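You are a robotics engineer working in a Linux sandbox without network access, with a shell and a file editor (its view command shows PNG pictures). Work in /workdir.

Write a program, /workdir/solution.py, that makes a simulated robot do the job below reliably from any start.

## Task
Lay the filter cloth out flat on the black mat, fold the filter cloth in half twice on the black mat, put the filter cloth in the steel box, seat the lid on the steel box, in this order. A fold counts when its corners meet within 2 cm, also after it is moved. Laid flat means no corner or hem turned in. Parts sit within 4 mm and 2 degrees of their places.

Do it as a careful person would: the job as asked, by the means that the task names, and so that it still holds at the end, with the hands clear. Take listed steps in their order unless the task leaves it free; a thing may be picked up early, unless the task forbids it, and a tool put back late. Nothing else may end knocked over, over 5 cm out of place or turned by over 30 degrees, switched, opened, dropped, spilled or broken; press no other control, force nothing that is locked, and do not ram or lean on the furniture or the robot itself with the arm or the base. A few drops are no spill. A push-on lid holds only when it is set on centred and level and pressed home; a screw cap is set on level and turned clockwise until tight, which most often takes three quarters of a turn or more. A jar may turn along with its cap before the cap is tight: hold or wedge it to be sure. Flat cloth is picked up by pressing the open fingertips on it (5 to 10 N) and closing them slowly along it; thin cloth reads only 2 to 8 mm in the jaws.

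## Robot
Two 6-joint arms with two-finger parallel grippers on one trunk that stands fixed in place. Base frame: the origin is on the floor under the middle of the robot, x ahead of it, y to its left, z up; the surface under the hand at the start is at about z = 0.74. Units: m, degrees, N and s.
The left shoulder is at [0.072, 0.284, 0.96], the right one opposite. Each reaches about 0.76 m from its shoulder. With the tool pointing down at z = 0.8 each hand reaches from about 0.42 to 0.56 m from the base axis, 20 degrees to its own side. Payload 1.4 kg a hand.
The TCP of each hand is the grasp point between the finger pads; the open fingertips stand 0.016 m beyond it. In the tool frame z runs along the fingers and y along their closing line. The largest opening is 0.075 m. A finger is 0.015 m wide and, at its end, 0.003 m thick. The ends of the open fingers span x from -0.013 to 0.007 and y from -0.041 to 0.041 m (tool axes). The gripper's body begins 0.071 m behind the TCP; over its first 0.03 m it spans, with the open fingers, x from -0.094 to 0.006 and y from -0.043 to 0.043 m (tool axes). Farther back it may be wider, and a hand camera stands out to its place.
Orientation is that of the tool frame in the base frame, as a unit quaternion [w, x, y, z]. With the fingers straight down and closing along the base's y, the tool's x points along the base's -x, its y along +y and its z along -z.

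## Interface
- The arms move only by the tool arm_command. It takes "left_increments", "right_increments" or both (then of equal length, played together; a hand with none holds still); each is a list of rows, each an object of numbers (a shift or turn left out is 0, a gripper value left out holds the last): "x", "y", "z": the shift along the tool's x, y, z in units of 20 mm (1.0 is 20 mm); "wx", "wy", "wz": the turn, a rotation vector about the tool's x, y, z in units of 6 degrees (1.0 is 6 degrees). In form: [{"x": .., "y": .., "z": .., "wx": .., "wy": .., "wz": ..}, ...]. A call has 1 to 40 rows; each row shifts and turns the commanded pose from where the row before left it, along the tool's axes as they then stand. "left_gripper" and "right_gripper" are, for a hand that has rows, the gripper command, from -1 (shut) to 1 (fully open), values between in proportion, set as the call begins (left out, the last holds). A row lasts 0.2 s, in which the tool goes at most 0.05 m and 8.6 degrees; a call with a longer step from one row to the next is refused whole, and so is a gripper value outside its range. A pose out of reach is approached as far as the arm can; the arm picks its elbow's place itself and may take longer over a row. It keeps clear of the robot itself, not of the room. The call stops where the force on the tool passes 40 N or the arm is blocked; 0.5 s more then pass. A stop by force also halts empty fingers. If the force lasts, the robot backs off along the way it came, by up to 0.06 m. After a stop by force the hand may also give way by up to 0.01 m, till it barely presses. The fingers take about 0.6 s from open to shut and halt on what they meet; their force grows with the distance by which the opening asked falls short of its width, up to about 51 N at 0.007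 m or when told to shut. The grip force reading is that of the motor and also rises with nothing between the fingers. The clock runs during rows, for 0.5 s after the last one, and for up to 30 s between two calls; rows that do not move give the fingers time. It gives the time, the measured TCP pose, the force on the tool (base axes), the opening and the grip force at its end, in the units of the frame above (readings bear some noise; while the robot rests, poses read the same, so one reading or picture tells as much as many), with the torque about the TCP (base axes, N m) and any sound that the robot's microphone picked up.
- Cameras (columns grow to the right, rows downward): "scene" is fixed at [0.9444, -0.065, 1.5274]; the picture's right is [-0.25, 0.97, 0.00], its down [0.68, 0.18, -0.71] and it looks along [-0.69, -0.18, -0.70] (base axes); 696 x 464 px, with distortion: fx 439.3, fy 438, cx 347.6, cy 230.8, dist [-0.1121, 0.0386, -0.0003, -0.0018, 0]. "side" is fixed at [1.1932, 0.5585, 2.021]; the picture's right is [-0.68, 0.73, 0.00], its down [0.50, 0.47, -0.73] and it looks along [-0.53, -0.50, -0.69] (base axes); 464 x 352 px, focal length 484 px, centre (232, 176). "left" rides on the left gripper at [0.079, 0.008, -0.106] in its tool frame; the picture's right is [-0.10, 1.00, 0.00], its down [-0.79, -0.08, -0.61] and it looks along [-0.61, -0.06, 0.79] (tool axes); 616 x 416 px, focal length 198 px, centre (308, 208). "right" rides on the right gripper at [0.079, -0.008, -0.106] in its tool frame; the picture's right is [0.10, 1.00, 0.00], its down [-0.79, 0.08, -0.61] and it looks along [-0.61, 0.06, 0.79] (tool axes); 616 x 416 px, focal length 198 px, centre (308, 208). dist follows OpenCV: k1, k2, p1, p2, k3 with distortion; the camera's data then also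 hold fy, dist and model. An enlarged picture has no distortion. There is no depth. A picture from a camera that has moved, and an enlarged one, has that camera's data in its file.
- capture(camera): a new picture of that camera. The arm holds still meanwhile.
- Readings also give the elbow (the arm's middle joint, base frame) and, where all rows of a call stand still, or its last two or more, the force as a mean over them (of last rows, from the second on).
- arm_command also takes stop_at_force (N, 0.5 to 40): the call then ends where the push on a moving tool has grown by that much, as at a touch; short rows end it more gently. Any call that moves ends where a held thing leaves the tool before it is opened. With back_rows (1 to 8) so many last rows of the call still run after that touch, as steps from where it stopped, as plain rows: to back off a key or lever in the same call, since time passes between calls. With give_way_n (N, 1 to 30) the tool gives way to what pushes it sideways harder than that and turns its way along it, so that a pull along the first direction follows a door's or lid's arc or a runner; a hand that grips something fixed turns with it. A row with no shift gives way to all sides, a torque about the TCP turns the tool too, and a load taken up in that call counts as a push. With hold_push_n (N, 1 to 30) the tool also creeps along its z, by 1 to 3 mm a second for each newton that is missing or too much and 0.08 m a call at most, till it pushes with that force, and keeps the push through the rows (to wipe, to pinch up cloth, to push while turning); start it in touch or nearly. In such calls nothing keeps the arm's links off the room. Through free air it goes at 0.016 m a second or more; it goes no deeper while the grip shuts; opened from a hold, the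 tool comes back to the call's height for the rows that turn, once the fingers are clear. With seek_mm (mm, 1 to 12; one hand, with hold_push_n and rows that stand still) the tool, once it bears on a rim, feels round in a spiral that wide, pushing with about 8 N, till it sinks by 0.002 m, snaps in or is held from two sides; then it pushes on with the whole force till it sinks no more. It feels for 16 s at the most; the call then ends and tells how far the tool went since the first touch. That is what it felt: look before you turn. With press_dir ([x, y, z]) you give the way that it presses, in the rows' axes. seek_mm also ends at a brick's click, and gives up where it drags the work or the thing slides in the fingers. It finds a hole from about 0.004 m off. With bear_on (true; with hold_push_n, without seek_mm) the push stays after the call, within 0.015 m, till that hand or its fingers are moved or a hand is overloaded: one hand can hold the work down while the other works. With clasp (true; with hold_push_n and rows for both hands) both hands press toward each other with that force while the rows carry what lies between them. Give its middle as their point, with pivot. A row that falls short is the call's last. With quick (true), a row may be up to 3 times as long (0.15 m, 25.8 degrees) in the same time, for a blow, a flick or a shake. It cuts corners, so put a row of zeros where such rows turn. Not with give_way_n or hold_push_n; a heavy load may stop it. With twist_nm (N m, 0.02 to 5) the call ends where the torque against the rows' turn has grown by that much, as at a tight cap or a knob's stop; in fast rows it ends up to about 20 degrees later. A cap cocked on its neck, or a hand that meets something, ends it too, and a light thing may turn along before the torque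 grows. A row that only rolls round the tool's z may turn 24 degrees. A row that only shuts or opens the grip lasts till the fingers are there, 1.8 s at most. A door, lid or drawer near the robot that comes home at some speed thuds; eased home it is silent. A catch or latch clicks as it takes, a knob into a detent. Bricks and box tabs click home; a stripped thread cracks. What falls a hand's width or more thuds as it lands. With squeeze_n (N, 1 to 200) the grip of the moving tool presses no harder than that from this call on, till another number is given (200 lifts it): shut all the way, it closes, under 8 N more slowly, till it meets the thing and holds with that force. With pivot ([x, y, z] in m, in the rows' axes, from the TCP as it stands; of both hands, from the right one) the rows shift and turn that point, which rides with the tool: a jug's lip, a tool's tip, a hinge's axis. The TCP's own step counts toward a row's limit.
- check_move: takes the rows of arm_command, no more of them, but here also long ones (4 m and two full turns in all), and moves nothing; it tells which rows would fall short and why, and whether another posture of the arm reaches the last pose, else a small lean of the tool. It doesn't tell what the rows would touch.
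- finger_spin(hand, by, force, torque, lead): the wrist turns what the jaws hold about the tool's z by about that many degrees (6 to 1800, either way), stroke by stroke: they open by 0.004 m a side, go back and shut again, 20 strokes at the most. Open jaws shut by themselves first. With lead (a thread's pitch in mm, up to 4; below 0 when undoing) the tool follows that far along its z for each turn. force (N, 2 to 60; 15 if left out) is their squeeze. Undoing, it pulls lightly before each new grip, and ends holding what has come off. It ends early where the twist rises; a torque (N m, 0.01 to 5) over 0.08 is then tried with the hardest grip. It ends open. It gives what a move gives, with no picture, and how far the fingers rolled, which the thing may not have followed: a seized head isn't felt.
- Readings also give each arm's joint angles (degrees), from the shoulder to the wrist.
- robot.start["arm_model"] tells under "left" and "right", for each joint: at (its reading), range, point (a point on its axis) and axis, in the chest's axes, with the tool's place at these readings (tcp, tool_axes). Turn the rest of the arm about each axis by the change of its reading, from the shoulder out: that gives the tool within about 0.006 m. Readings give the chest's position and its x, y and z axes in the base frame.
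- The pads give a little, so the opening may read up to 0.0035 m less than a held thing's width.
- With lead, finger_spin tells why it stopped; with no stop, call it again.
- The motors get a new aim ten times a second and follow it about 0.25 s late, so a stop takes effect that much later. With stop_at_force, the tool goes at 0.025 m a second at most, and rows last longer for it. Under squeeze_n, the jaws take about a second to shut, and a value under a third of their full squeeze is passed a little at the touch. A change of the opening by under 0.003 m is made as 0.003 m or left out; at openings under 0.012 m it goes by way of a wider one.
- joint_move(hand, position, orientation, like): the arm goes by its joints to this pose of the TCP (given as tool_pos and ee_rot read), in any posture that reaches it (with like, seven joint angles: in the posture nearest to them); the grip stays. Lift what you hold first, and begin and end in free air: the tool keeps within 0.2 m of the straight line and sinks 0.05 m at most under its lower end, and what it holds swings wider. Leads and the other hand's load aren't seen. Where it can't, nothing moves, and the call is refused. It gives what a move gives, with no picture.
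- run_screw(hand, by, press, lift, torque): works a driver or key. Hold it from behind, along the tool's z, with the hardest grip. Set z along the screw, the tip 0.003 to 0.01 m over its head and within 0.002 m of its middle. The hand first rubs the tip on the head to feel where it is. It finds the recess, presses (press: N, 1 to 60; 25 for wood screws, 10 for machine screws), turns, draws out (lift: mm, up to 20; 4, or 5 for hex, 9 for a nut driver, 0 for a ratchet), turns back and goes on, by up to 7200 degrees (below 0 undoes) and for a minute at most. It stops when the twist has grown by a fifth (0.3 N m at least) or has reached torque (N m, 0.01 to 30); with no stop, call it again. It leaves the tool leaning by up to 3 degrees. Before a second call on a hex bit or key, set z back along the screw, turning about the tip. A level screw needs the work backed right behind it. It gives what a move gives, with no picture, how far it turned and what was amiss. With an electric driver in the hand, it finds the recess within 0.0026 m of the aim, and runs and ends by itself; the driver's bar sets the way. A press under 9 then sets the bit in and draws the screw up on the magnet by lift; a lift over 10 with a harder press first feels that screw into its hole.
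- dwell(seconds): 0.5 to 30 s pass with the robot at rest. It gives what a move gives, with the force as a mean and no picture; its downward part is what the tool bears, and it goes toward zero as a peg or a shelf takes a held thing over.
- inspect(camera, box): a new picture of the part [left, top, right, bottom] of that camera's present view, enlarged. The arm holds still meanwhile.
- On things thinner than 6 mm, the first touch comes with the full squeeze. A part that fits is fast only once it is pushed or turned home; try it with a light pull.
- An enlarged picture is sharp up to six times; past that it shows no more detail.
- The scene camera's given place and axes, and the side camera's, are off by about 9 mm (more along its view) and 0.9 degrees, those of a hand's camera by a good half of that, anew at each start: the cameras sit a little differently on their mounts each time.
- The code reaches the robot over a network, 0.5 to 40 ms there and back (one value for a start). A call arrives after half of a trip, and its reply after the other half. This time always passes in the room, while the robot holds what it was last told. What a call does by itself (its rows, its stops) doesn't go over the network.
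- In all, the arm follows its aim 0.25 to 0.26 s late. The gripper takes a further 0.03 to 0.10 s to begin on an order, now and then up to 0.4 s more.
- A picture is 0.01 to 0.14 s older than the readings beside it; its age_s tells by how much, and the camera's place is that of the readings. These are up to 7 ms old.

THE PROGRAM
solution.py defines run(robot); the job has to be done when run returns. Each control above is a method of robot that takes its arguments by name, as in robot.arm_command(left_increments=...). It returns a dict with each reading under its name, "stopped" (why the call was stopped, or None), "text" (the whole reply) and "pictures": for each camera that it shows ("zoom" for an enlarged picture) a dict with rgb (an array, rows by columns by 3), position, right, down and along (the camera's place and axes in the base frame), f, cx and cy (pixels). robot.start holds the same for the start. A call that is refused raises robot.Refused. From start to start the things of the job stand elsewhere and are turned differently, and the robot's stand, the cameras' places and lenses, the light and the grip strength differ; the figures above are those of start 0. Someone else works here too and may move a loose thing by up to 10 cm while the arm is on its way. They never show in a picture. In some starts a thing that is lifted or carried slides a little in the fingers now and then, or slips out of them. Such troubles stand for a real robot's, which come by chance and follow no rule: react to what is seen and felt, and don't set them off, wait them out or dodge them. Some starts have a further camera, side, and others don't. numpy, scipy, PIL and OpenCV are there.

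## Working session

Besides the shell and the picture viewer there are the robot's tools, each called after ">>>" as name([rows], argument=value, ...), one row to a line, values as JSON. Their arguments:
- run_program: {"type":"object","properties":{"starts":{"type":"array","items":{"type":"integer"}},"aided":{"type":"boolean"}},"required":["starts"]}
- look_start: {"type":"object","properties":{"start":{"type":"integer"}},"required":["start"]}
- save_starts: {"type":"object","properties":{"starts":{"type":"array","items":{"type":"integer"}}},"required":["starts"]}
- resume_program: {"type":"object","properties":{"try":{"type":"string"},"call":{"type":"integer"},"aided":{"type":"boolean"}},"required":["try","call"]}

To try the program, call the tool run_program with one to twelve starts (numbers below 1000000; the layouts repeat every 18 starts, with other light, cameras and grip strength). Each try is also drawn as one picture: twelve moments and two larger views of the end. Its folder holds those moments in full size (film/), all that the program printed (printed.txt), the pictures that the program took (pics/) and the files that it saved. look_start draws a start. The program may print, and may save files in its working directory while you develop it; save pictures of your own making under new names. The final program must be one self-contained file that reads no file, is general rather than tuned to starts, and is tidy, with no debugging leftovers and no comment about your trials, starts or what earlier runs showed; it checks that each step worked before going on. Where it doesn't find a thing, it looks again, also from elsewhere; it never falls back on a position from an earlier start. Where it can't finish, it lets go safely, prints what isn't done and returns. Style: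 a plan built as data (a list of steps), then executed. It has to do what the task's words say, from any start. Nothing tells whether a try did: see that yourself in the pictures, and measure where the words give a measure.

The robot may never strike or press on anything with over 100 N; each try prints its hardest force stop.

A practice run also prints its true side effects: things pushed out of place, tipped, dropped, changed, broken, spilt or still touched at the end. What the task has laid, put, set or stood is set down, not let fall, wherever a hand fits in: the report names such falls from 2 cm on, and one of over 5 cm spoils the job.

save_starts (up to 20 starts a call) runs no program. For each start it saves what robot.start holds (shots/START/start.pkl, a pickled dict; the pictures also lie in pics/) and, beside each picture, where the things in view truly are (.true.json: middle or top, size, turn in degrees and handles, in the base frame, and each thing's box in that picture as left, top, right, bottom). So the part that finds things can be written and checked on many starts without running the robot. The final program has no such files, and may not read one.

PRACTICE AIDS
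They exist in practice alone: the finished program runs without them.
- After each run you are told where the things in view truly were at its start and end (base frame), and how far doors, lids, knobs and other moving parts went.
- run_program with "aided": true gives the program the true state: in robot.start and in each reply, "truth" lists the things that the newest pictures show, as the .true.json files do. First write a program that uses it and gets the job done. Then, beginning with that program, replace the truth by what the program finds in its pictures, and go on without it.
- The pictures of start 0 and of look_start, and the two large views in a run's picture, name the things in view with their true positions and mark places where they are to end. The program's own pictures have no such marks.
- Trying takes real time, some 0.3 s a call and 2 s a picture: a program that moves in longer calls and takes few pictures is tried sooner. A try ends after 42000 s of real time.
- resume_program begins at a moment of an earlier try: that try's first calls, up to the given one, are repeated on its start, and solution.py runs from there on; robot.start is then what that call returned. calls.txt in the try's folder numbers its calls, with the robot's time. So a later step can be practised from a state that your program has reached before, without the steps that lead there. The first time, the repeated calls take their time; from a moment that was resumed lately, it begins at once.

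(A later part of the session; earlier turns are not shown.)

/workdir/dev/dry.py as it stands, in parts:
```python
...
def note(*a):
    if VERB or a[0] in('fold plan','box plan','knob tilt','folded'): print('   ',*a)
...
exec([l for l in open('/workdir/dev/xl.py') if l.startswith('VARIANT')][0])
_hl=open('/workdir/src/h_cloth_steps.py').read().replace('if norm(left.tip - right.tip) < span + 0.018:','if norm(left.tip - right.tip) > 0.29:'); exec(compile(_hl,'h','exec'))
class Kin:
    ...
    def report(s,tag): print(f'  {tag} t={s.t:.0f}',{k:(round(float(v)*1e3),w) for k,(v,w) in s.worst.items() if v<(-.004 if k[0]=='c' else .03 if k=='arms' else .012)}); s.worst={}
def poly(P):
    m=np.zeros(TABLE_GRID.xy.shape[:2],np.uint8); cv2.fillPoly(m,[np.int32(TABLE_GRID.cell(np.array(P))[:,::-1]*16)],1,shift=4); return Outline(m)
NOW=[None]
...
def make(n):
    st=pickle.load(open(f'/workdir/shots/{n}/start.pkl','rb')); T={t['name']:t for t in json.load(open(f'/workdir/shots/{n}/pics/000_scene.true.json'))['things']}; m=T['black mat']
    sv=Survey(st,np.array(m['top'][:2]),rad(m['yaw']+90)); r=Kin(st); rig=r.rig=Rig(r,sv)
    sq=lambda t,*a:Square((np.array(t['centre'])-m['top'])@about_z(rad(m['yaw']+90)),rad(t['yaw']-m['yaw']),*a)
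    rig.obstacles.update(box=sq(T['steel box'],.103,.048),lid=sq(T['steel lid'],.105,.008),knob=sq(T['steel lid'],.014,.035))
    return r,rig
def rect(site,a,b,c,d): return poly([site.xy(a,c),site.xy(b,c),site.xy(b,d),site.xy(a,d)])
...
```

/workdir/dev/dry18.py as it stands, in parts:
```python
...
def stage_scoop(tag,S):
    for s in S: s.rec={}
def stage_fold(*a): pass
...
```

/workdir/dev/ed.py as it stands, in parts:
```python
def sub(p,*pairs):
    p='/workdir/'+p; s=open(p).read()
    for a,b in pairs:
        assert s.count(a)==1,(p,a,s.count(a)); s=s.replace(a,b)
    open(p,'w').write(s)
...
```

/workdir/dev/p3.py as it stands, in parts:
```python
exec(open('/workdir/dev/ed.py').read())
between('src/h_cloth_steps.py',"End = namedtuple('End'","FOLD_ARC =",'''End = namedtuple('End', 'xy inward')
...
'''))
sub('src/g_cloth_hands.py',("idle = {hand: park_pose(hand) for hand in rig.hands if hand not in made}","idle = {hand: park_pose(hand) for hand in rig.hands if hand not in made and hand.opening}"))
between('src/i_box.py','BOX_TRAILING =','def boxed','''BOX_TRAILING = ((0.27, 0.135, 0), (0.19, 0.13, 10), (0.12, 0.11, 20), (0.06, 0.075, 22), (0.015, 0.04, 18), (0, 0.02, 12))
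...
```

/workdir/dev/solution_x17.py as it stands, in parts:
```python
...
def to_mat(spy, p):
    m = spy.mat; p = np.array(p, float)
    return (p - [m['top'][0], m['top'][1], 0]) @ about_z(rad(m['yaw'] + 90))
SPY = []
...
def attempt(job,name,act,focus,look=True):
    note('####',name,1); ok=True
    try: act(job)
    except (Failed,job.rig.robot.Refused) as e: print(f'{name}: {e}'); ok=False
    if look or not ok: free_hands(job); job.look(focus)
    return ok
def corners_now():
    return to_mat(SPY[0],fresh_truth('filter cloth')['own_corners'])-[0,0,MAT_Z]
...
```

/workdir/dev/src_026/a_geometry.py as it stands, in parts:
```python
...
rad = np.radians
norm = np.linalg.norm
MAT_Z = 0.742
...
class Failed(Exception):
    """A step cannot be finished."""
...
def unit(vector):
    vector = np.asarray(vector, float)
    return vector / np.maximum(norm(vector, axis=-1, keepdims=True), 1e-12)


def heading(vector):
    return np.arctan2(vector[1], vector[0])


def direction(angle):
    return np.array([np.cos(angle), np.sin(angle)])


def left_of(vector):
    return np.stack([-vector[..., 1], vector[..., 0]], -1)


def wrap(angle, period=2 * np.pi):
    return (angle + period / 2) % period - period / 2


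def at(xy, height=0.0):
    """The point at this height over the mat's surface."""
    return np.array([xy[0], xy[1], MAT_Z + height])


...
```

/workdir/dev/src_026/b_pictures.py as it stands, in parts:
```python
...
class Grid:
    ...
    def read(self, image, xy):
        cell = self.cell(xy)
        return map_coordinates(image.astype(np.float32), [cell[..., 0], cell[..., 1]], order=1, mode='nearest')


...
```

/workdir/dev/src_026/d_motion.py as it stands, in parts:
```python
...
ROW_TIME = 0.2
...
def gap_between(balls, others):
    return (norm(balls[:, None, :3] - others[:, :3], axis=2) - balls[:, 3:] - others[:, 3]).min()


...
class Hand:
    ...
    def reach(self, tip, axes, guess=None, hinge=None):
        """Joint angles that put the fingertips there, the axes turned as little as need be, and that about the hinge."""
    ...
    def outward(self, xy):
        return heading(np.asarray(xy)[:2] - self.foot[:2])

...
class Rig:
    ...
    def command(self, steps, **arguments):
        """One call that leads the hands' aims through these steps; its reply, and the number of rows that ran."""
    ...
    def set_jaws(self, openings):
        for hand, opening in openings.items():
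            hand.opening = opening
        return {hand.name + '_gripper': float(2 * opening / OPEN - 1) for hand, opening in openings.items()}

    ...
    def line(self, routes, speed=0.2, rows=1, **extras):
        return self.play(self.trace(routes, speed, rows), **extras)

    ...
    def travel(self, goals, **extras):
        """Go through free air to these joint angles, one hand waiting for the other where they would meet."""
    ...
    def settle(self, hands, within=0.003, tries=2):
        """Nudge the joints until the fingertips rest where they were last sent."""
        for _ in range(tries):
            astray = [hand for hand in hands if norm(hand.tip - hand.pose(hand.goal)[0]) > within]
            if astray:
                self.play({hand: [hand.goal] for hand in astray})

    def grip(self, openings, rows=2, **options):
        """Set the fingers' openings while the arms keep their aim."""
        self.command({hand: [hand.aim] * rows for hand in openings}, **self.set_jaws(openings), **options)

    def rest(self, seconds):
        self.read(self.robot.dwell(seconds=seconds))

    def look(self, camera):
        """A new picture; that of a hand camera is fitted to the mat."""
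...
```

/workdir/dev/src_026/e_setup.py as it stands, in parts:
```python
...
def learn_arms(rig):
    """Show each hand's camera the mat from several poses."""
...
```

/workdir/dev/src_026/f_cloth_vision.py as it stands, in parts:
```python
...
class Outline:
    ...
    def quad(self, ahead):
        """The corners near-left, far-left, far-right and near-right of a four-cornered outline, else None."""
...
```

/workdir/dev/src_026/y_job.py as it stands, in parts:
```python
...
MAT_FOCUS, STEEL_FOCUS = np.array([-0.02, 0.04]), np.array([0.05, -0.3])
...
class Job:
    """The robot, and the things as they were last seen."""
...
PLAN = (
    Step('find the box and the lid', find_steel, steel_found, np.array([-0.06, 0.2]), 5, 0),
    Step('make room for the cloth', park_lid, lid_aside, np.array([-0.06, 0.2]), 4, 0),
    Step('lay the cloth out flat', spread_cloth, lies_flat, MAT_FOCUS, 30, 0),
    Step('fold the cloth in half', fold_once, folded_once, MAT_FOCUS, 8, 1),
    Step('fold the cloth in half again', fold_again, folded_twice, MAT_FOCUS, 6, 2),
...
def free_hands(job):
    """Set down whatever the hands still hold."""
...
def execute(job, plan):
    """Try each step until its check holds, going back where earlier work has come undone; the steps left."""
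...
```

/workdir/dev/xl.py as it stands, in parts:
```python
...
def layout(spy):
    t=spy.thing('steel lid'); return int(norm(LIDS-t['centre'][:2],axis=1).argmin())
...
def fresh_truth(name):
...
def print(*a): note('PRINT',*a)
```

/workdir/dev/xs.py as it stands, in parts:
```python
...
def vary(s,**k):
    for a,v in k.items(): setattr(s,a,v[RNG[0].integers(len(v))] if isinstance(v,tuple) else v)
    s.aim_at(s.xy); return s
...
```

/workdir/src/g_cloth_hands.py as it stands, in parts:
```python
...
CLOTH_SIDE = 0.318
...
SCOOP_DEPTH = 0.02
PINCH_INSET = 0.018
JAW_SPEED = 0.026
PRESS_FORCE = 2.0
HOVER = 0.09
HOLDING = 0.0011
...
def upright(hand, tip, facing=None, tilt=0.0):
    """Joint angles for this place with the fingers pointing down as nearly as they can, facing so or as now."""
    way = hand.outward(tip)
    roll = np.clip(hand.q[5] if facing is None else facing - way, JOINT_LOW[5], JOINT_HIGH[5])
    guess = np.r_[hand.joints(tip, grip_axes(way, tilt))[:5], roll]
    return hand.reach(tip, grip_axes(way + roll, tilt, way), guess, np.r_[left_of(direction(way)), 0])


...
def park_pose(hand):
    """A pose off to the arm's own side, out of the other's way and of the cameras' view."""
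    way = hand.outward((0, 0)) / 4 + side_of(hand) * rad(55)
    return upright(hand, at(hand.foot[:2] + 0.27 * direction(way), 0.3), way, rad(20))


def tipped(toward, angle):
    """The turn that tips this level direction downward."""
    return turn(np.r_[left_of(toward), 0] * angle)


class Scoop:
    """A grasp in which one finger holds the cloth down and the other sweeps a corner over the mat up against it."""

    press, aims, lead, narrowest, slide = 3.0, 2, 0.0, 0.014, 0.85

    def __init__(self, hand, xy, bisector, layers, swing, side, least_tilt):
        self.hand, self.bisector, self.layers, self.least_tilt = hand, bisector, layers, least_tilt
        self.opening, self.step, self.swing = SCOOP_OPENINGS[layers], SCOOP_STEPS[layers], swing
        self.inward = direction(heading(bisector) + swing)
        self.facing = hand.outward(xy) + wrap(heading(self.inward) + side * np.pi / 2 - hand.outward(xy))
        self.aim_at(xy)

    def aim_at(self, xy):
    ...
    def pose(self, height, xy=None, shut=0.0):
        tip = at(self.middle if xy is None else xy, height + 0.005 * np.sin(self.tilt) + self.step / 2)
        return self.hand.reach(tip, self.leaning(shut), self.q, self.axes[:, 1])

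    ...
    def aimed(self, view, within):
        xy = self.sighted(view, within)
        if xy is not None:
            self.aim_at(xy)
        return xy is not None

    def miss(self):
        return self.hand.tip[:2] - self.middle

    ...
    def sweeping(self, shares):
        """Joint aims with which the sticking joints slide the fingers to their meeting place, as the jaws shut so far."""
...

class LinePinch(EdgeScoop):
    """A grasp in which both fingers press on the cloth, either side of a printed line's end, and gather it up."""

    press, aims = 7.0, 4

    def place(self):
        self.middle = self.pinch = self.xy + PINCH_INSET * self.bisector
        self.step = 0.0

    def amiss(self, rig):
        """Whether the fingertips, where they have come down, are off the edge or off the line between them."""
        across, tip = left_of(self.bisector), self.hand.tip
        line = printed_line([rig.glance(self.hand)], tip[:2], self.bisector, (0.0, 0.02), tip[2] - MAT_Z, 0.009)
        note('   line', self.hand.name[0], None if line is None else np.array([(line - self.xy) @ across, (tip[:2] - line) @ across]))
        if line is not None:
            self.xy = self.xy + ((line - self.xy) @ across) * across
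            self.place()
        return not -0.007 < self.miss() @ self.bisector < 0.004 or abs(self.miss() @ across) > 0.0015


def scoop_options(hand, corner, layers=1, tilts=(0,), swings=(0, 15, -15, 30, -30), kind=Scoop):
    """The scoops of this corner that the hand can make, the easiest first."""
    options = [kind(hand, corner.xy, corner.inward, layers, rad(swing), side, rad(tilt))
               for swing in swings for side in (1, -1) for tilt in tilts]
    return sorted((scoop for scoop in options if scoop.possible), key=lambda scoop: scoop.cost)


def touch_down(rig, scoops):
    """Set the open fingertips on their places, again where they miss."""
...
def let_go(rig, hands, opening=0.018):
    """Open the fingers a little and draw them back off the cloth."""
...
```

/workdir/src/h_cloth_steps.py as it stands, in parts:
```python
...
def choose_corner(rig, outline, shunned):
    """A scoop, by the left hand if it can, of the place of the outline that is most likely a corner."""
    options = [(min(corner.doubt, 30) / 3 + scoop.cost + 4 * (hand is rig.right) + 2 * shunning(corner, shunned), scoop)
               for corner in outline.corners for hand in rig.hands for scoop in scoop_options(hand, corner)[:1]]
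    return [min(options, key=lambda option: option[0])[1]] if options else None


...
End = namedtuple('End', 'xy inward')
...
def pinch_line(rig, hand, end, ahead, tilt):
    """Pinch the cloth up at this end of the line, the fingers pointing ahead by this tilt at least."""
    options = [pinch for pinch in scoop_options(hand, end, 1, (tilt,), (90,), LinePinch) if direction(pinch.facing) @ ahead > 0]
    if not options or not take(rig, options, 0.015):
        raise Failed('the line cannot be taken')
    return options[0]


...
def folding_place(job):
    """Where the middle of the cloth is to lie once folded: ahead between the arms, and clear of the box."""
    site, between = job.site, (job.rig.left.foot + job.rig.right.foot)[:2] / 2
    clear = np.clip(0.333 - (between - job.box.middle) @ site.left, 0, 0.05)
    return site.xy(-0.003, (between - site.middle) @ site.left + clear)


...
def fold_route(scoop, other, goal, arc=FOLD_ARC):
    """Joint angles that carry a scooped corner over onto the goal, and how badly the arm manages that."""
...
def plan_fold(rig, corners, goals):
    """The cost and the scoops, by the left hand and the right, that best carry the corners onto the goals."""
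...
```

View /workdir/dev/t.png

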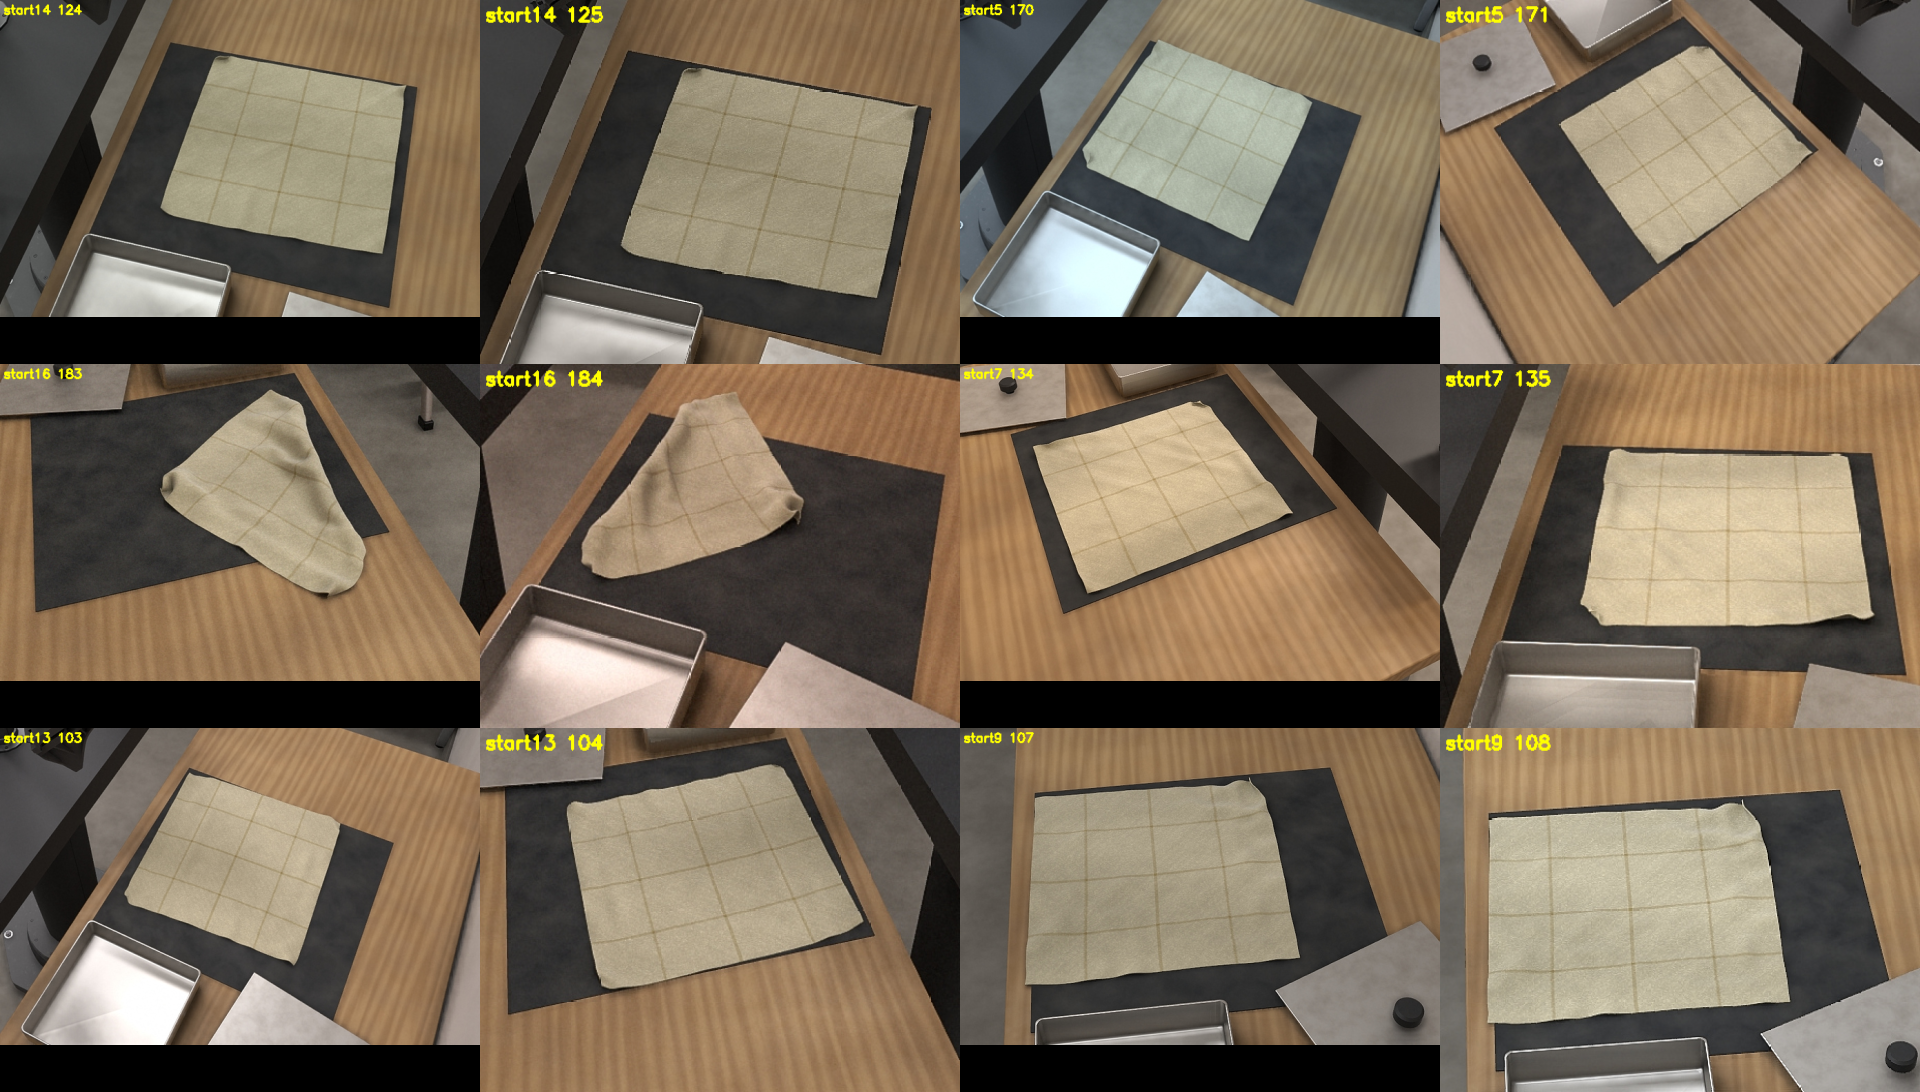

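```bash
cd /workdir && cat dev/an53.py; python3 dev/an53.py down,held "r['layers']==1 and 'held' in r and norm(r['held']['C']-r['held']['pose'][0],axis=1).min()<.024" 029_start14 029_start12 029_start7 029_start9 029_start10 | tail -30
```

```text
# montage of scoop records: an53.py tags filter runs..
exec(open('/workdir/dev/load.py').read())
tags=sys.argv[1].split(','); flt=sys.argv[2]; ims=[]
for run in sys.argv[3:]:
    L=Log(run)
    for i,r in enumerate(L.D['extra']['more'] or []):
        if not eval(flt,globals(),dict(r,i=i)): continue
        for t in tags:
            if t not in r or 'pic' not in r[t]: ims.append(np.zeros((217,320,3),np.uint8)); continue
            p=next(iter(L.by[r[t]['pic']]['reply']['pictures'].values())); im=cv2.imdecode(np.frombuffer(p['rgb'],np.uint8),1)[:,:,::-1].copy()
            im=cv2.resize(im,(320,217),interpolation=cv2.INTER_AREA); im=np.uint8(255*(im/255.)**.7)
            if t==tags[0]: cv2.putText(im,f"{run[9:]} {r['kind']} sw{np.degrees(r['swing']):.0f} o{r['opening']*1e3:.0f} st{r['step']*1e3:.1f} ld{r['lead']*1e3:.0f} sl{int(bool(r['slide']))} t{np.degrees(r['tilt']):.0f}",(2,12),0,.42,(0,255,255),1)
            ims.append(im)
sheet(ims,6)
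```

View /workdir/dev/t.png

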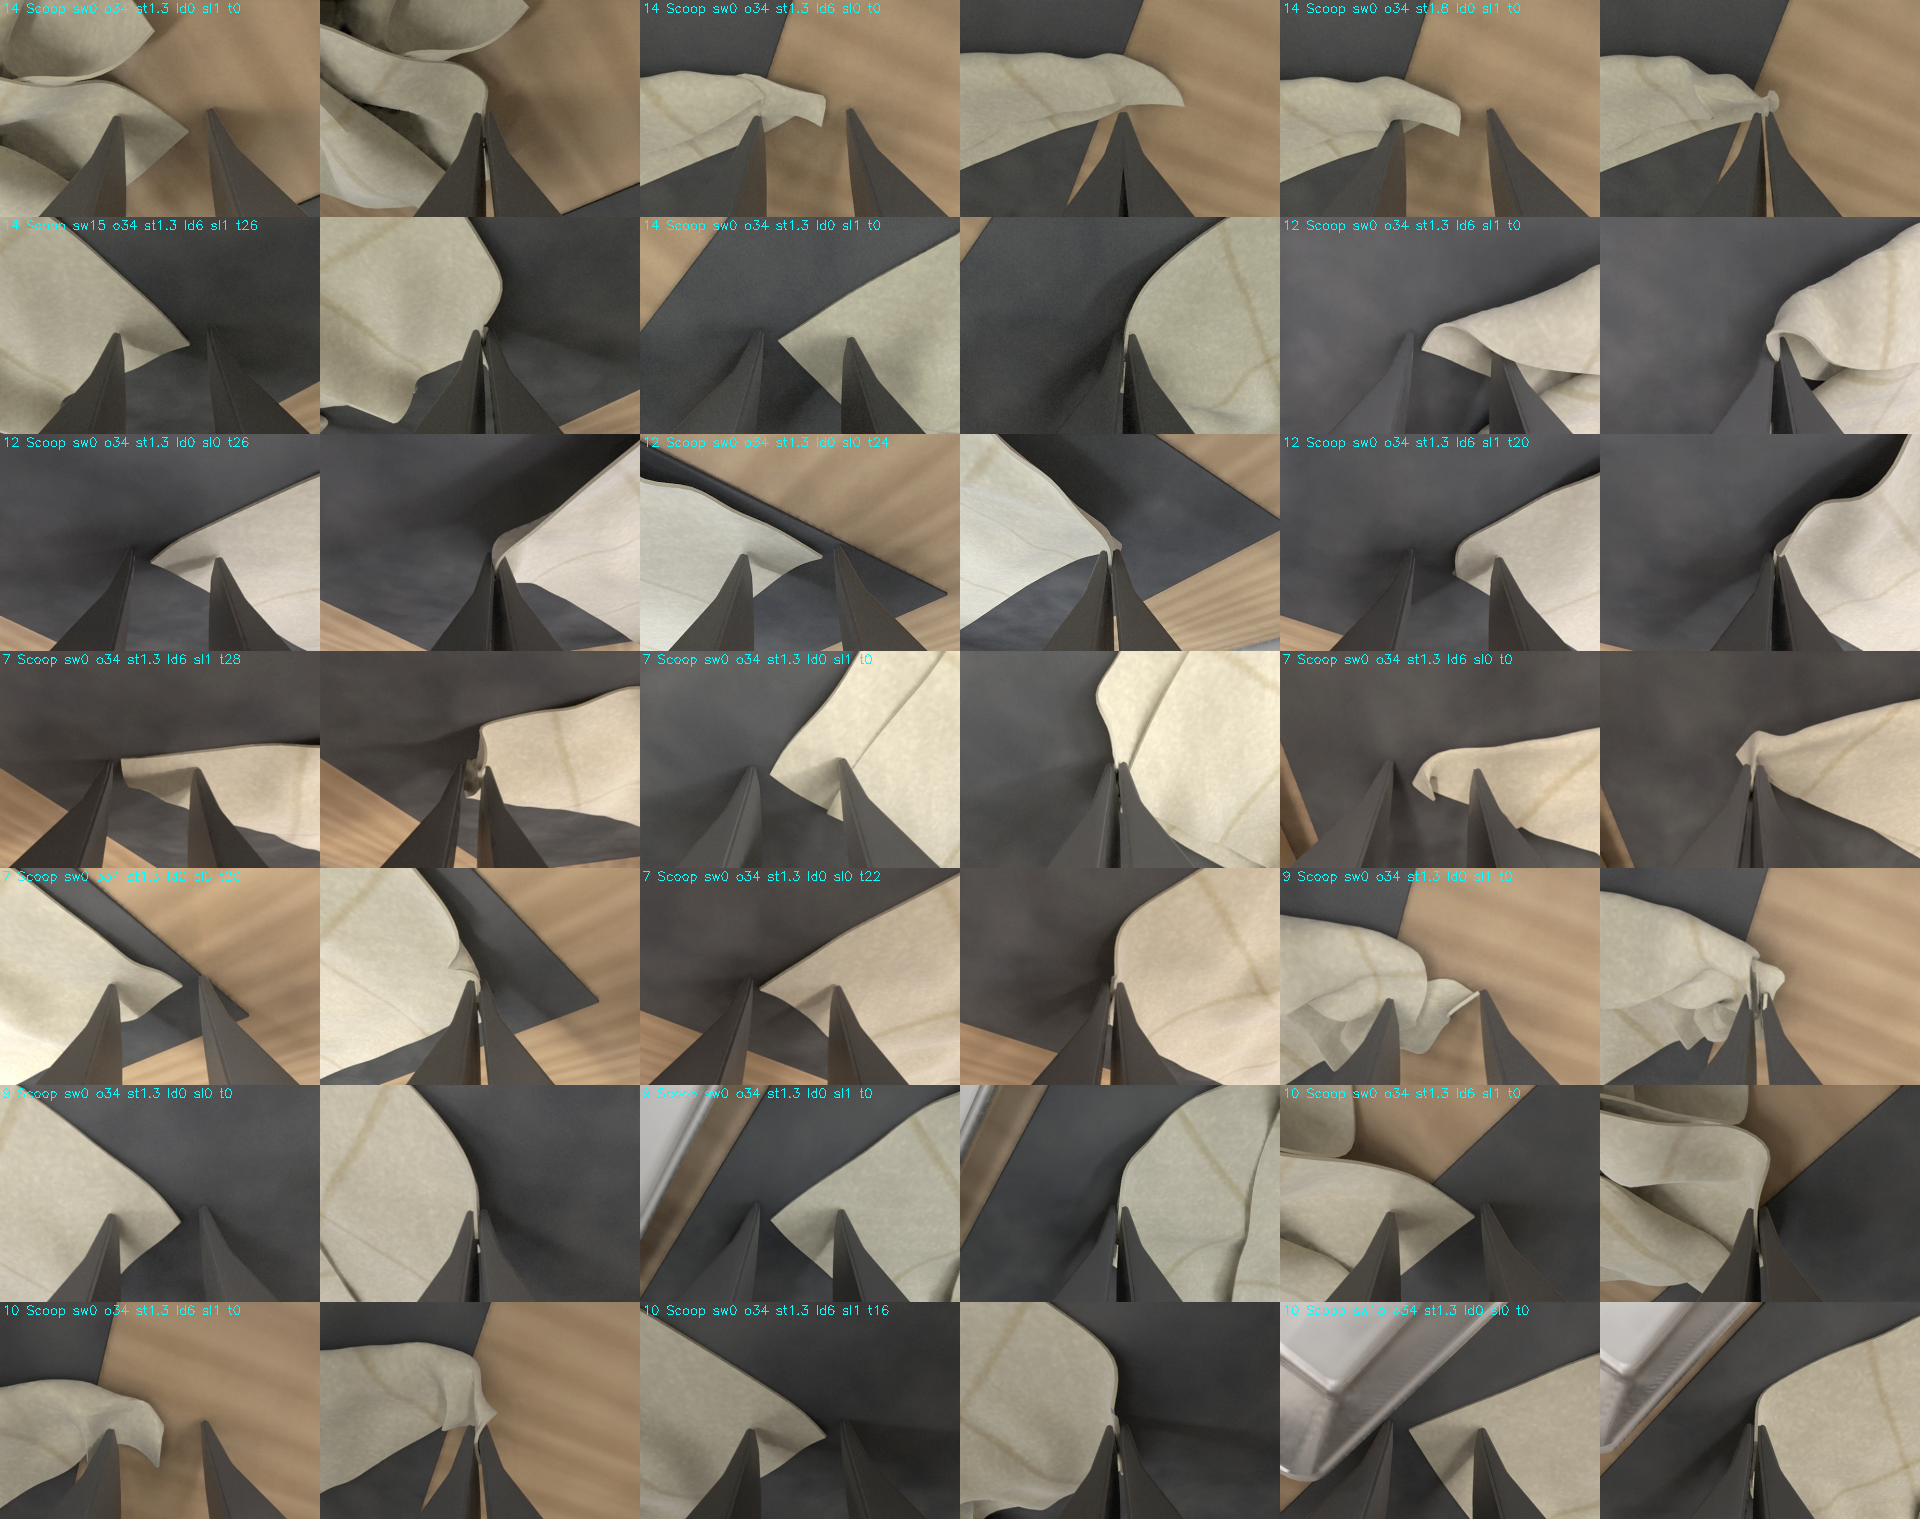

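```bash
cd /workdir
cp -r src dev/src_029 && python3 - <<'E'
exec(open('dev/ed.py').read())
sub('src/g_cloth_hands.py',
("    press, aims, lead, narrowest, slide = 3.0, 2, 0.0, 0.014, 0.85\n","    press, aims, lead, narrowest, slide, across = 3.0, 2, 0.0, 0.014, 0.85, 0.0\n"),
("self.inward = direction(heading(bisector) + swing)","self.inward = direction(heading(bisector) + self.across + swing)"),
("""        tip = at(self.middle if xy is None else xy, height + 0.005 * np.sin(self.tilt) + self.step / 2)
""","""        drop = self.step * min((1 - shut) * self.opening / self.narrowest, 1)
        tip = at(self.middle if xy is None else xy, height + 0.005 * np.sin(self.tilt) + drop / 2)
"""),
('''class LinePinch(EdgeScoop):
    """A grasp in which both fingers press on the cloth, either side of a printed line's end, and gather it up."""

    press, aims = 7.0, 4

    def place(self):
        self.middle = self.pinch = self.xy + PINCH_INSET * self.bisector
        self.step = 0.0
''','''class Pinch(Scoop):
    """A grasp in which both fingers press on the cloth, either side of the bisector, and gather it up."""

    press, aims, across, inset = 7.0, 1, np.pi / 2, 0.05

    def place(self):
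        self.middle = self.pinch = self.xy + self.inset * self.bisector
        self.step = 0.0


class LinePinch(Pinch, EdgeScoop):
    """A pinch at the end of a printed line."""

    aims, inset = 4, 0.018
'''),
("PINCH_INSET = 0.018\n",""))
sub('src/h_cloth_steps.py',
("(tilt,), (90,), LinePinch)","(tilt,), (0,), LinePinch)"),
("for scoop in scoop_options(hand, corner)[:1]]","for scoop in scoop_options(hand, corner, kind=Pinch)[:1]]"))
E
cat > dev/x19.py <<'E'
PEEK=.013
def pick(v): return v[RNG[0].integers(len(v))]
def stage_variant(s,tried): pass
def randomize(scoops):
    mode=pick(['cont','step']); L=scoops[0].layers
    op=pick({1:[.024,.029,.034,.046],2:[.038,.048],4:[.056]}[L])
    for s in scoops:
        lean=pick([0,0,0,8,22]) if L==1 else pick([0,0,0,10]); s.mode=mode; s.lean=lean
        vary(s,opening=op,press=(3.,7.),slide=(0,.85) if L==1 else .85,lead=(0,.006) if L==1 else .007,step=op*rad(lean) if lean else {1:.0013,2:.0024,4:.005}[L],narrowest=op if lean else .014)
def peek_state(s):
    spy=SPY[0]; spy.inspect(camera=s.hand.name,box=[218,120,398,242]); pic=spy.n
    C=to_mat(spy,fresh_truth('filter cloth')['own_corners']); t,A=s.hand.pose()
    s.rec['peek']=dict(pose=(t,A),w=s.hand.width,F=s.hand.force.copy(),q=s.hand.q.copy(),n=spy.n,pic=pic,C=C); s.rec.update(mode=s.mode,lean=s.lean)
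    C0=s.rec['down']['C']; k=np.argsort(norm(C0[:,:2]-s.xy,axis=1))[:s.layers]; s.true=norm(C0[k][:,:2]-s.xy,axis=1).max()<(.012 if s.layers==1 else .03)
    s.up=(C[k][:,2]-C0[k][:,2]>.005).all() and (C[k][:,2]>MAT_Z+.008).all()
    note(f"   peek {s.hand.name[0]} L{s.layers} {s.mode} op{s.opening*1e3:.0f} lean{s.lean} p{s.press:.0f} sl{s.slide} ld{s.lead*1e3:.0f} tl{np.degrees(s.tilt):.0f} true{int(s.true)} w{s.hand.width*1e3:.0f} z0",C0[k][:,2]-MAT_Z,'z',C[k][:,2]-MAT_Z,'push',(C[k]-C0[k])[:,:2]@s.inward)
def sweep_to_peek(rig,scoops):
    op=scoops[0].opening; end=1-PEEK/op
    if scoops[0].mode=='cont': shares=np.minimum(JAW_SPEED*ROW_TIME*np.arange((op-PEEK)/JAW_SPEED/ROW_TIME+2)/op,end)
    else: shares=np.linspace(0,end,int((op-PEEK)/.0035)+1)
    aims={s.hand:s.sweeping(np.r_[shares,(1+end)/2,1,1]) for s in scoops}
    rig.command({h:list(np.linspace(h.aim,p[0],3)[1:]) for h,p in aims.items()})
    if scoops[0].mode=='cont': rig.command({h:p[1:-3] for h,p in aims.items()},**rig.set_jaws(dict.fromkeys(aims,PEEK)),squeeze_n=30)
    else:
        for k in range(1,len(shares)): rig.command({h:[p[k]] for h,p in aims.items()},**rig.set_jaws(dict.fromkeys(aims,op*(1-shares[k]))),squeeze_n=30)
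    for s in scoops: peek_state(s); s.rest=aims[s.hand][-3:]; s.end=end
def finish(rig,scoops):
    rig.command({s.hand:s.rest for s in scoops},**rig.set_jaws({s.hand:0. for s in scoops}),squeeze_n=30)
    if max(s.hand.width for s in scoops)>.006: rig.rest(.5)
    for s in scoops: s.pinch=s.hand.tip[:2]
    rig.line({s.hand:[s.pose(.016,s.pinch,1)] for s in scoops},speed=.1)
    stage_scoop('held',scoops)
def back_off(rig,scoops):
    rig.line({s.hand:[s.pose(.001,s.hand.tip[:2]-.006*s.inward,s.end),s.pose(.006,s.middle-.006*s.inward),s.pose(.04,s.middle-.006*s.inward)] for s in scoops},speed=.08,openings={s.hand:s.opening for s in scoops})
plain_take=take
def take(rig,scoops,within=.025,only_peek=False):
    if type(scoops[0]) is not Scoop or scoops[0].layers==4: return plain_take(rig,scoops,within)
    idle={h:park_pose(h) for h in rig.hands if all(s.hand is not h for s in scoops) and h.opening}
    for tried in range(4):
        randomize(scoops)
        if not rig.travel({s.hand:s.pose(HOVER) for s in scoops}|idle,openings={s.hand:s.opening for s in scoops}): return False
        idle={}
        for s in scoops:
            if not s.aimed(rig.look(s.hand.name),within+.005*tried): note('aim failed'); return False
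        touch_down(rig,scoops); stage_scoop('down',scoops); sweep_to_peek(rig,scoops)
        if only_peek: back_off(rig,scoops); return True
        bad=[s for s in scoops if s.true and not s.up and tried<2 and (s.layers==1 or s.hem_side)]; good=[s for s in scoops if s not in bad]
        if bad: back_off(rig,bad)
        if good: finish(rig,good)
        lost=[s for s in good if s.hand.width<HOLDING]
        if lost: let_go(rig,[s.hand for s in lost])
        scoops=bad+lost
        if not scoops: return True
    return False
def peek_trials(job):
    rig=job.rig; Q=job.cloth.quad(job.site.ahead)
    for pair in ((1,2),(1,2),(0,3),(0,3)):
        O=[scoop_options(h,Q[k],1,(0,),(0,))[:1] for h,k in zip(rig.hands,pair)]
        O=[o[0] for o in O if o]
        if len(O)==2 and gap_between(O[0].balls,O[1].balls)<.03: O=O[:1]
        if O: take(rig,O,only_peek=True)
def fold_checked(job):
    rig=job.rig
    near_left,far_left,far_right,near_right=job.cloth.quad(job.site.ahead); goals=(near_left.xy,near_right.xy)
    cost,scoops=plan_fold(rig,(far_left,far_right),goals); note('fold plan',float(cost),*goals)
    if not scoops: raise Failed('no plan')
    C=corners_now()[:,:2]
    for s in scoops: s.hem_side=norm(C-s.xy,axis=1).min()<.04; s.name='F2'
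    if not take(rig,scoops,.02): raise Failed('not taken')
    routes={s.hand:fold_route(s,t,goal+.004*unit(np.mean(goals,0)-goal)+.004*job.site.ahead)[0] for s,t,goal in zip(scoops,scoops[::-1],goals)}
    if not rig.line(routes,speed=.12): raise Failed('lost')
    rig.settle(rig.hands); stage_fold('end',scoops); let_go(rig,rig.hands)
class Across(Pinch):
    aims=2
    def amiss(self,rig): return norm(self.miss())>.005
def packet_corners(job):
    P=cv2.boxPoints(cv2.minAreaRect(np.float32(job.cloth.points))).astype(float); k=int(norm(P-corners_now()[:,:2].mean(0),axis=1).argmin())
    loose,centre=P[k],P[(k+2)%4]; stack,f2end=sorted((P[(k+1)%4],P[(k+3)%4]),key=lambda p:p[0])
    return loose,centre,stack,f2end
def packet_trial(job,what):
    rig=job.rig; loose,centre,stack,f2end=packet_corners(job); a,b=unit(loose-stack),unit(centre-stack)
    xy,inward,kind,L={'side':((stack+centre)/2,a,EdgeScoop,.15),'loose':(loose,unit(b-a),Scoop,.2),'across':(loose,unit(b-a),Across,.19),'acentre':(centre,unit(a-b),Across,.19)}[what]
    O=sorted([s for h in rig.hands for s in scoop_options(h,End(xy,inward),4,(0,),(0,),kind)],key=lambda s:s.cost+(wrap(s.facing-s.hand.outward(xy))/rad(90))**2)
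    if not O: raise Failed('no option')
    s=vary(O[0],name=what,lead=0. if kind is Across else .008,step=(.005,.008),narrowest=.022,press=7. if kind is Across else 4.,opening=.074 if kind is Across else .058,inset=(.027,.032)); C0=corners_now()
    if kind is Across: s.sighted=lambda view,within:s.xy
    if not take(rig,[s],.025): raise Failed('not taken')
    s.rec['C0']=C0+[0,0,MAT_Z]; way=-s.bisector; hand=s.hand; end=s.xy-(s.inset if kind is Across else .015)*way+(s.pinch-s.xy)@left_of(way)*left_of(way)
    def go(stops):
        route=[hand.q]
        for back,h,tr in stops: route.append(hand.reach(at(end-back*way,h),tipped(way,rad(tr*(-1 if kind is Across else 1)))@s.axes,route[-1]))
        if not rig.line({hand:route[1:]},speed=.14): raise Failed('lost')
    if what=='side':
        go([(.02,.05,0),(.04,.085,10),(.07,.1,20)]); stage_fold('hang',[s]); go([(.0,.085,20),(-.04,.05,20),(-.07,.016,15)])
    else:
        go([(.2*L,.45*L,5),(.55*L,.85*L,15),(.9*L,L+.02,20),(1.1*L,L+.015,20)]); stage_fold('hang',[s])
        go([(.85*L,.85*L,20),(.5*L,.55*L,20),(.16*L,.2*L,15),(0,.006 if kind is Across else .014,0 if kind is Across else 15)])
    rig.grip({hand:.05 if kind is Across else .024}); rig.line({hand:[upright(hand,at(hand.tip[:2]+.006*way*(kind is not Across),h)) for h in (.05,.1)]},speed=.12)
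    s.rec['C1']=corners_now()+[0,0,MAT_Z]
def experiment(spy,rig,resumed):
    global TIME_LIMIT
    TIME_LIMIT=240
    n=layout(spy); rng=RNG[0]=np.random.default_rng(n+200); note(n)
    learn_arms(rig); job=Job(rig)
    if execute(job,PLAN[:2]+(PLAN[2]._replace(check=flat_truth),)): return
    if rig.time<215: attempt(job,'peeks',peek_trials,MAT_FOCUS)
    if not attempt(job,'fold the cloth in half',fold_once,MAT_FOCUS): return
    if not attempt(job,'fold the cloth in half again',fold_checked,MAT_FOCUS): return
    for what in [['across','side','loose'],['side','across','loose'],['loose','side','across'],['across','loose','side']][n%4]:
        if rig.time>400: break
        attempt(job,'put packet '+what,lambda job:packet_trial(job,what),MAT_FOCUS)
E
cat dev/dry18.py; cat dev/fake.py | head -60
```

```text
import sys; A=sys.argv[1:]; sys.argv=['x']; __name__='m'
exec(open('/workdir/dev/dry.py').read())
exec(open('/workdir/dev/xs.py').read()); exec(open('/workdir/dev/x18.py').read())
def stage_scoop(tag,S):
    for s in S: s.rec={}
def stage_fold(*a): pass
def caught(s): return True
for n in map(int,A):
  for sd in (1,-1):
    r,rig=make(n); job=Job(rig); site=job.site; job.box,job.lid=rig.obstacles['box'],rig.obstacles['lid']; job.look(MAT_FOCUS); c=folding_place(job)-[CLOTH_SIDE/2,0]; r.report('s')
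    def go(f,o,tag):
        job.cloth=NOW[0]=o; rig.time=r.t=0
        try: f(job)
        except Failed as e: print('  FAILED',e)
        free_hands(job); job.look(MAT_FOCUS); r.report(tag)
    S=poly(c+np.array([(0,-.081),(.324,-.081),(.324,.081),(0,.081)])); P=poly(c+np.array([(0,-.081),(.16,-.081),(.16,.081),(0,.081)]))
    corners_now=lambda:np.c_[c+np.array([(0,sd*.081)]*2+[(.324,sd*.081)]*2),np.zeros(4)]
    go(hem_trials,S,'hem'); go(fold_checked,S,'f2')
    corners_now=lambda:np.c_[c+np.array([(0,sd*.081)]*4),np.zeros(4)]
    for w in 'side centre stack loose across f2'.split(): go(lambda j:packet_trial(j,w),P,w)
# offline dry run of solution.py: a perfect robot with the start's pictures
exec(open('/workdir/solution.py').read())
import sys
class Fake:
    Refused=Exception
    def __init__(s,n): s.start=pickle.load(open(f'/workdir/shots/{n}/start.pkl','rb')); import json; s.start['truth']=json.load(open(f'/workdir/shots/{n}/pics/000_scene.true.json'))['things']
r=Fake(int(sys.argv[1])); spy,rig,_=dev_rig(r)
L,R=rig.hands
for h in rig.hands:
    for xy in((0,.02),(-.08,.28)):
        p=watch_pose(h,np.array(xy)); print(h.name,p[0],np.degrees(h.joints(*p)))
    for f in (45,-135,0,135):
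        for xy,hh in(((.2,.1),.35),((-.16,.1),0.01)):
            p=carry_pose(h,xy,hh,rad(f)); q=h.joints(*p); h.q=q; print(f,np.degrees(q),round(np.degrees(facing_of(h))),round(rig.plate_gap(h.balls(q)[-10:]),3))
```

```bash
cd /workdir && cat dev/dry.py
```

```text
# dry.py layout.. : kinematic dry run of the cloth steps with scripted outlines
exec(open('/workdir/dev/load.py').read())
VERB='-v' in sys.argv
def note(*a):
    if VERB or a[0] in('fold plan','box plan','knob tilt','folded'): print('   ',*a)
def stage(*a): pass
stage_lid=stage_box=stage_things=stage_fold=stage_scoop=stage_variant=stage
exec([l for l in open('/workdir/dev/xl.py') if l.startswith('VARIANT')][0])
_hl=open('/workdir/src/h_cloth_steps.py').read().replace('if norm(left.tip - right.tip) < span + 0.018:','if norm(left.tip - right.tip) > 0.29:'); exec(compile(_hl,'h','exec'))
class Kin:
    Refused=RuntimeError
    def __init__(s,start):
        s.start=start; s.t=0; s.least=.008; s.q={h:rad(np.array(start[h+'_joint angles'])[[0,1,3,4,5,6]]-[0,0,0,0,90,0])*JOINT_SIGNS[h] for h in HANDS}; s.c={h:q.copy() for h,q in s.q.items()}; s.w=dict.fromkeys(HANDS,.075); s.rig=None; s.worst={}
    def reply(s):
        r=dict(stopped=None,text='',time_s=s.t)
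        for h in HANDS:
            r[h+'_joint angles']=np.insert(np.degrees(s.q[h]*JOINT_SIGNS[h])+[0,0,0,0,90,0],2,0); r[h+'_grip_width']=s.w[h]; r[h+'_wrist_force']=np.zeros(3)
        return r
    def arm_command(s,**k):
        n=len(k.get('left_increments') or k['right_increments']); assert 0<n<=40; s.t+=.2*n+.5
        import inspect; who='/'.join([f.function for f in inspect.stack(0) if f.function not in('arm_command','command','play','line','<module>')][:2])
        for i in range(n):
            for h in HANDS:
                if h+'_increments' in k:
                    row=k[h+'_increments'][i]; tcp,A=chain(s.c[h])[3:]; d=.02*np.array([row[a] for a in 'xyz']); w=rad(6)*np.array([row[a] for a in('wx','wy','wz')]); assert norm(d)<=.05 and norm(w)<=rad(8.6)
                    s.c[h]=solve_chain(tcp+A@d,A@turn(w)); st=stiction(s.q[h]); s.q[h]=np.clip(s.q[h],s.c[h]-st,s.c[h]+st)
            if min(x.pose(s.q[x.name])[0][2] for x in s.rig.hands)<MAT_Z-.004: continue
            B=[x.balls(s.q[x.name]) for x in s.rig.hands]
            for key,v in [('arms',gap_between(*B))]+[('crowd'+x.name[0],-x.crowding(s.q[x.name]).max()) for x in s.rig.hands]+[(nm,min(t.gaps(b).min() for b in B)) for nm,t in s.rig.obstacles.items()]: s.worst[key]=min(s.worst.get(key,(9,'')),(v,who+(f' {[int(s.rig.obstacles[key].gaps(b).argmin()) for b in B]}' if key in s.rig.obstacles else f' {s.rig.hands[key[-1]=="r"].crowding(s.q[HANDS[key[-1]=="r"]]).argmax()}' if key[0]=='c' else '')+f' {np.degrees(s.q[HANDS[key!="crowdl"]]).round()}'))
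        for h in HANDS:
            if h+'_gripper' in k: s.w[h]=max((k[h+'_gripper']+1)/2*.075,s.least)
        return s.reply()
    def dwell(s,seconds): s.t+=seconds; return s.reply()
    def report(s,tag): print(f'  {tag} t={s.t:.0f}',{k:(round(float(v)*1e3),w) for k,(v,w) in s.worst.items() if v<(-.004 if k[0]=='c' else .03 if k=='arms' else .012)}); s.worst={}
def poly(P):
    m=np.zeros(TABLE_GRID.xy.shape[:2],np.uint8); cv2.fillPoly(m,[np.int32(TABLE_GRID.cell(np.array(P))[:,::-1]*16)],1,shift=4); return Outline(m)
NOW=[None]
def cloth_outline(v): return NOW[0]
Rig.look=Rig.zoom=Rig.glance=lambda s,*a:None
def printed_line(views,xy,*a): return xy
Rig.fixed_views=lambda s,*a:[]
def make(n):
    st=pickle.load(open(f'/workdir/shots/{n}/start.pkl','rb')); T={t['name']:t for t in json.load(open(f'/workdir/shots/{n}/pics/000_scene.true.json'))['things']}; m=T['black mat']
    sv=Survey(st,np.array(m['top'][:2]),rad(m['yaw']+90)); r=Kin(st); rig=r.rig=Rig(r,sv)
    sq=lambda t,*a:Square((np.array(t['centre'])-m['top'])@about_z(rad(m['yaw']+90)),rad(t['yaw']-m['yaw']),*a)
    rig.obstacles.update(box=sq(T['steel box'],.103,.048),lid=sq(T['steel lid'],.105,.008),knob=sq(T['steel lid'],.014,.035))
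    return r,rig
def rect(site,a,b,c,d): return poly([site.xy(a,c),site.xy(b,c),site.xy(b,d),site.xy(a,d)])
Rig.close_views=lambda s,*a:[]
def fit_lid(v,l): return l
def fit_box(v,b): return b
def hide(v,l): return v
def rim_shows(*a): return False
Rig.look=Rig.zoom=Rig.glance=lambda s,*a:None
def _look(s,focus):
    s.rig.travel({hand: watch_pose(hand, focus) for hand in s.rig.hands}); s.cloth=NOW[0]; s.track([])
Job.look=_look
if __name__=='__main__':
  for n in [int(a) for a in sys.argv[1:] if a[0]!='-']:
    r,rig=make(n); job=Job(rig); site=job.site; h=.159; print(n,site.middle); t0=time.time(); job.box,job.lid=rig.obstacles['box'],rig.obstacles['lid']
    def go(f,o,tag,focus=MAT_FOCUS):
        if o is not None: job.cloth=NOW[0]=o
        try: f(job)
        except Failed as e: print('  FAILED',e)
        free_hands(job); job.look(focus); r.report(tag)
    job.look(MAT_FOCUS); r.report('start')
    if not lid_aside(job):
        r.least=.031; go(park_lid,None,'park'); job.lid=parking_place(job); job.look(MAT_FOCUS); r.least=.008; print('  aside',lid_aside(job))
    if '-s' in sys.argv:
      go(spread_cloth,poly([(-.07,.26),(-.2,.37),(-.08,.45),(.02,.36)]),'trail')
      job.misses=3; go(spread_cloth,poly(job.box.middle+np.array([(-.07,.07),(-.07,-.07),(.07,-.07),(.07,.07)])),'anywhere')
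      for tag,o in (('tri',poly([(-.13,.28),(-.13,-.15),(.09,.07)])),('sq',rect(site,-h,h,-h,h))): go(spread_cloth,o,tag)
    go(fold_once,rect(site,-h,h,-h,h),'fold1'); c=folding_place(job)-[CLOTH_SIDE/2,0]
    go(fold_again,poly(c+np.array([(0,-.081),(.324,-.081),(.324,.081),(0,.081)])),'fold2')
    go(box_cloth,poly(c+np.array([(0,-.081),(.16,-.081),(.16,.081),(0,.081)])),'box',STEEL_FOCUS)
    if '-l' in sys.argv:
      r.least=.031; go(seat_lid,None,'lid',STEEL_FOCUS); job.lid=Square(job.box.middle,job.box.yaw,LID_HALF,LID_ON_BOX); job.look(STEEL_FOCUS); print('  seated',seated(job)); r.report('check'); go(seat_lid,None,'relid',STEEL_FOCUS)
    print('  cpu',round(time.time()-t0))
```

```bash
cd /workdir && cat > dev/dry19.py <<'E'
import sys; A=sys.argv[1:]; sys.argv=['x']; __name__='m'
exec(open('/workdir/dev/dry.py').read())
exec(open('/workdir/dev/xs.py').read()); exec(open('/workdir/dev/x19.py').read())
def stage_scoop(tag,S):
    for s in S: s.rec={}
def stage_fold(*a): pass
def peek_state(s): s.true=True; s.up=RNG[0].random()<.6
for n in map(int,A):
  for sd in (1,):
    r,rig=make(n); job=Job(rig); site=job.site; job.box,job.lid=rig.obstacles['box'],rig.obstacles['lid']; job.look(MAT_FOCUS); c=folding_place(job)-[CLOTH_SIDE/2,0]; r.report('s'); h=.16
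    def go(f,o,tag):
        job.cloth=NOW[0]=o; rig.time=r.t=0
        try: f(job)
        except Failed as e: print('  FAILED',e)
        free_hands(job); job.look(MAT_FOCUS); r.report(tag)
    go(spread_cloth,poly([(-.07,.26),(-.2,.37),(-.08,.45),(.02,.36)]),'trail')
    go(spread_cloth,rect(site,-h,h,-h,h),'sq'); go(peek_trials,rect(site,-h,h,-h,h),'peeks'); go(fold_once,rect(site,-h,h,-h,h),'f1')
    S=poly(c+np.array([(0,-.081),(.324,-.081),(.324,.081),(0,.081)])); P=poly(c+np.array([(0,-.081),(.16,-.081),(.16,.081),(0,.081)]))
    corners_now=lambda:np.c_[c+np.array([(0,sd*.081)]*2+[(.324,sd*.081)]*2),np.zeros(4)]
    go(fold_checked,S,'f2')
    for sd in (1,-1):
      corners_now=lambda:np.c_[c+np.array([(0,sd*.081)]*4),np.zeros(4)]
      for w in 'side loose across'.split(): go(lambda j:packet_trial(j,w),P,w)
E
python3 dev/dry19.py 7 9 2>&1 | cut -c1-260
```

```text
  s t=3 {}
  trail t=30 {}
  sq t=68 {}
  peeks t=67 {}
  f1 t=57 {}
    fold plan 2.5777777777779276 [-0.128  0.097] [-0.128 -0.065]
  f2 t=48 {}
  side t=25 {}
  loose t=26 {}
  across t=28 {}
  side t=25 {}
  loose t=27 {}
  across t=32 {}
  s t=3 {}
  trail t=29 {}
  sq t=68 {}
  peeks t=81 {'crowdl': (-8, 'touch_down/take 26 [  1.  83.  28.  41. -43. -24.]')}
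  f1 t=60 {'arms': (26, 'grip/let_go [ 55.  70.  42.  65.  -5. -54.]')}
    fold plan 3.6388389709003146 [-0.208  0.097] [-0.208 -0.065]
  f2 t=37 {'box': (11, 'fold_checked/go [21, 18] [ 22.  42. 102. -13.  30.  24.]')}
  side t=25 {}
  loose t=27 {}
  across t=28 {}
  side t=25 {}
  loose t=27 {}
  across t=32 {}
```

```bash
cd /workdir && python3 dev/build.py dev/x19.py
```

```text
(no output)
```

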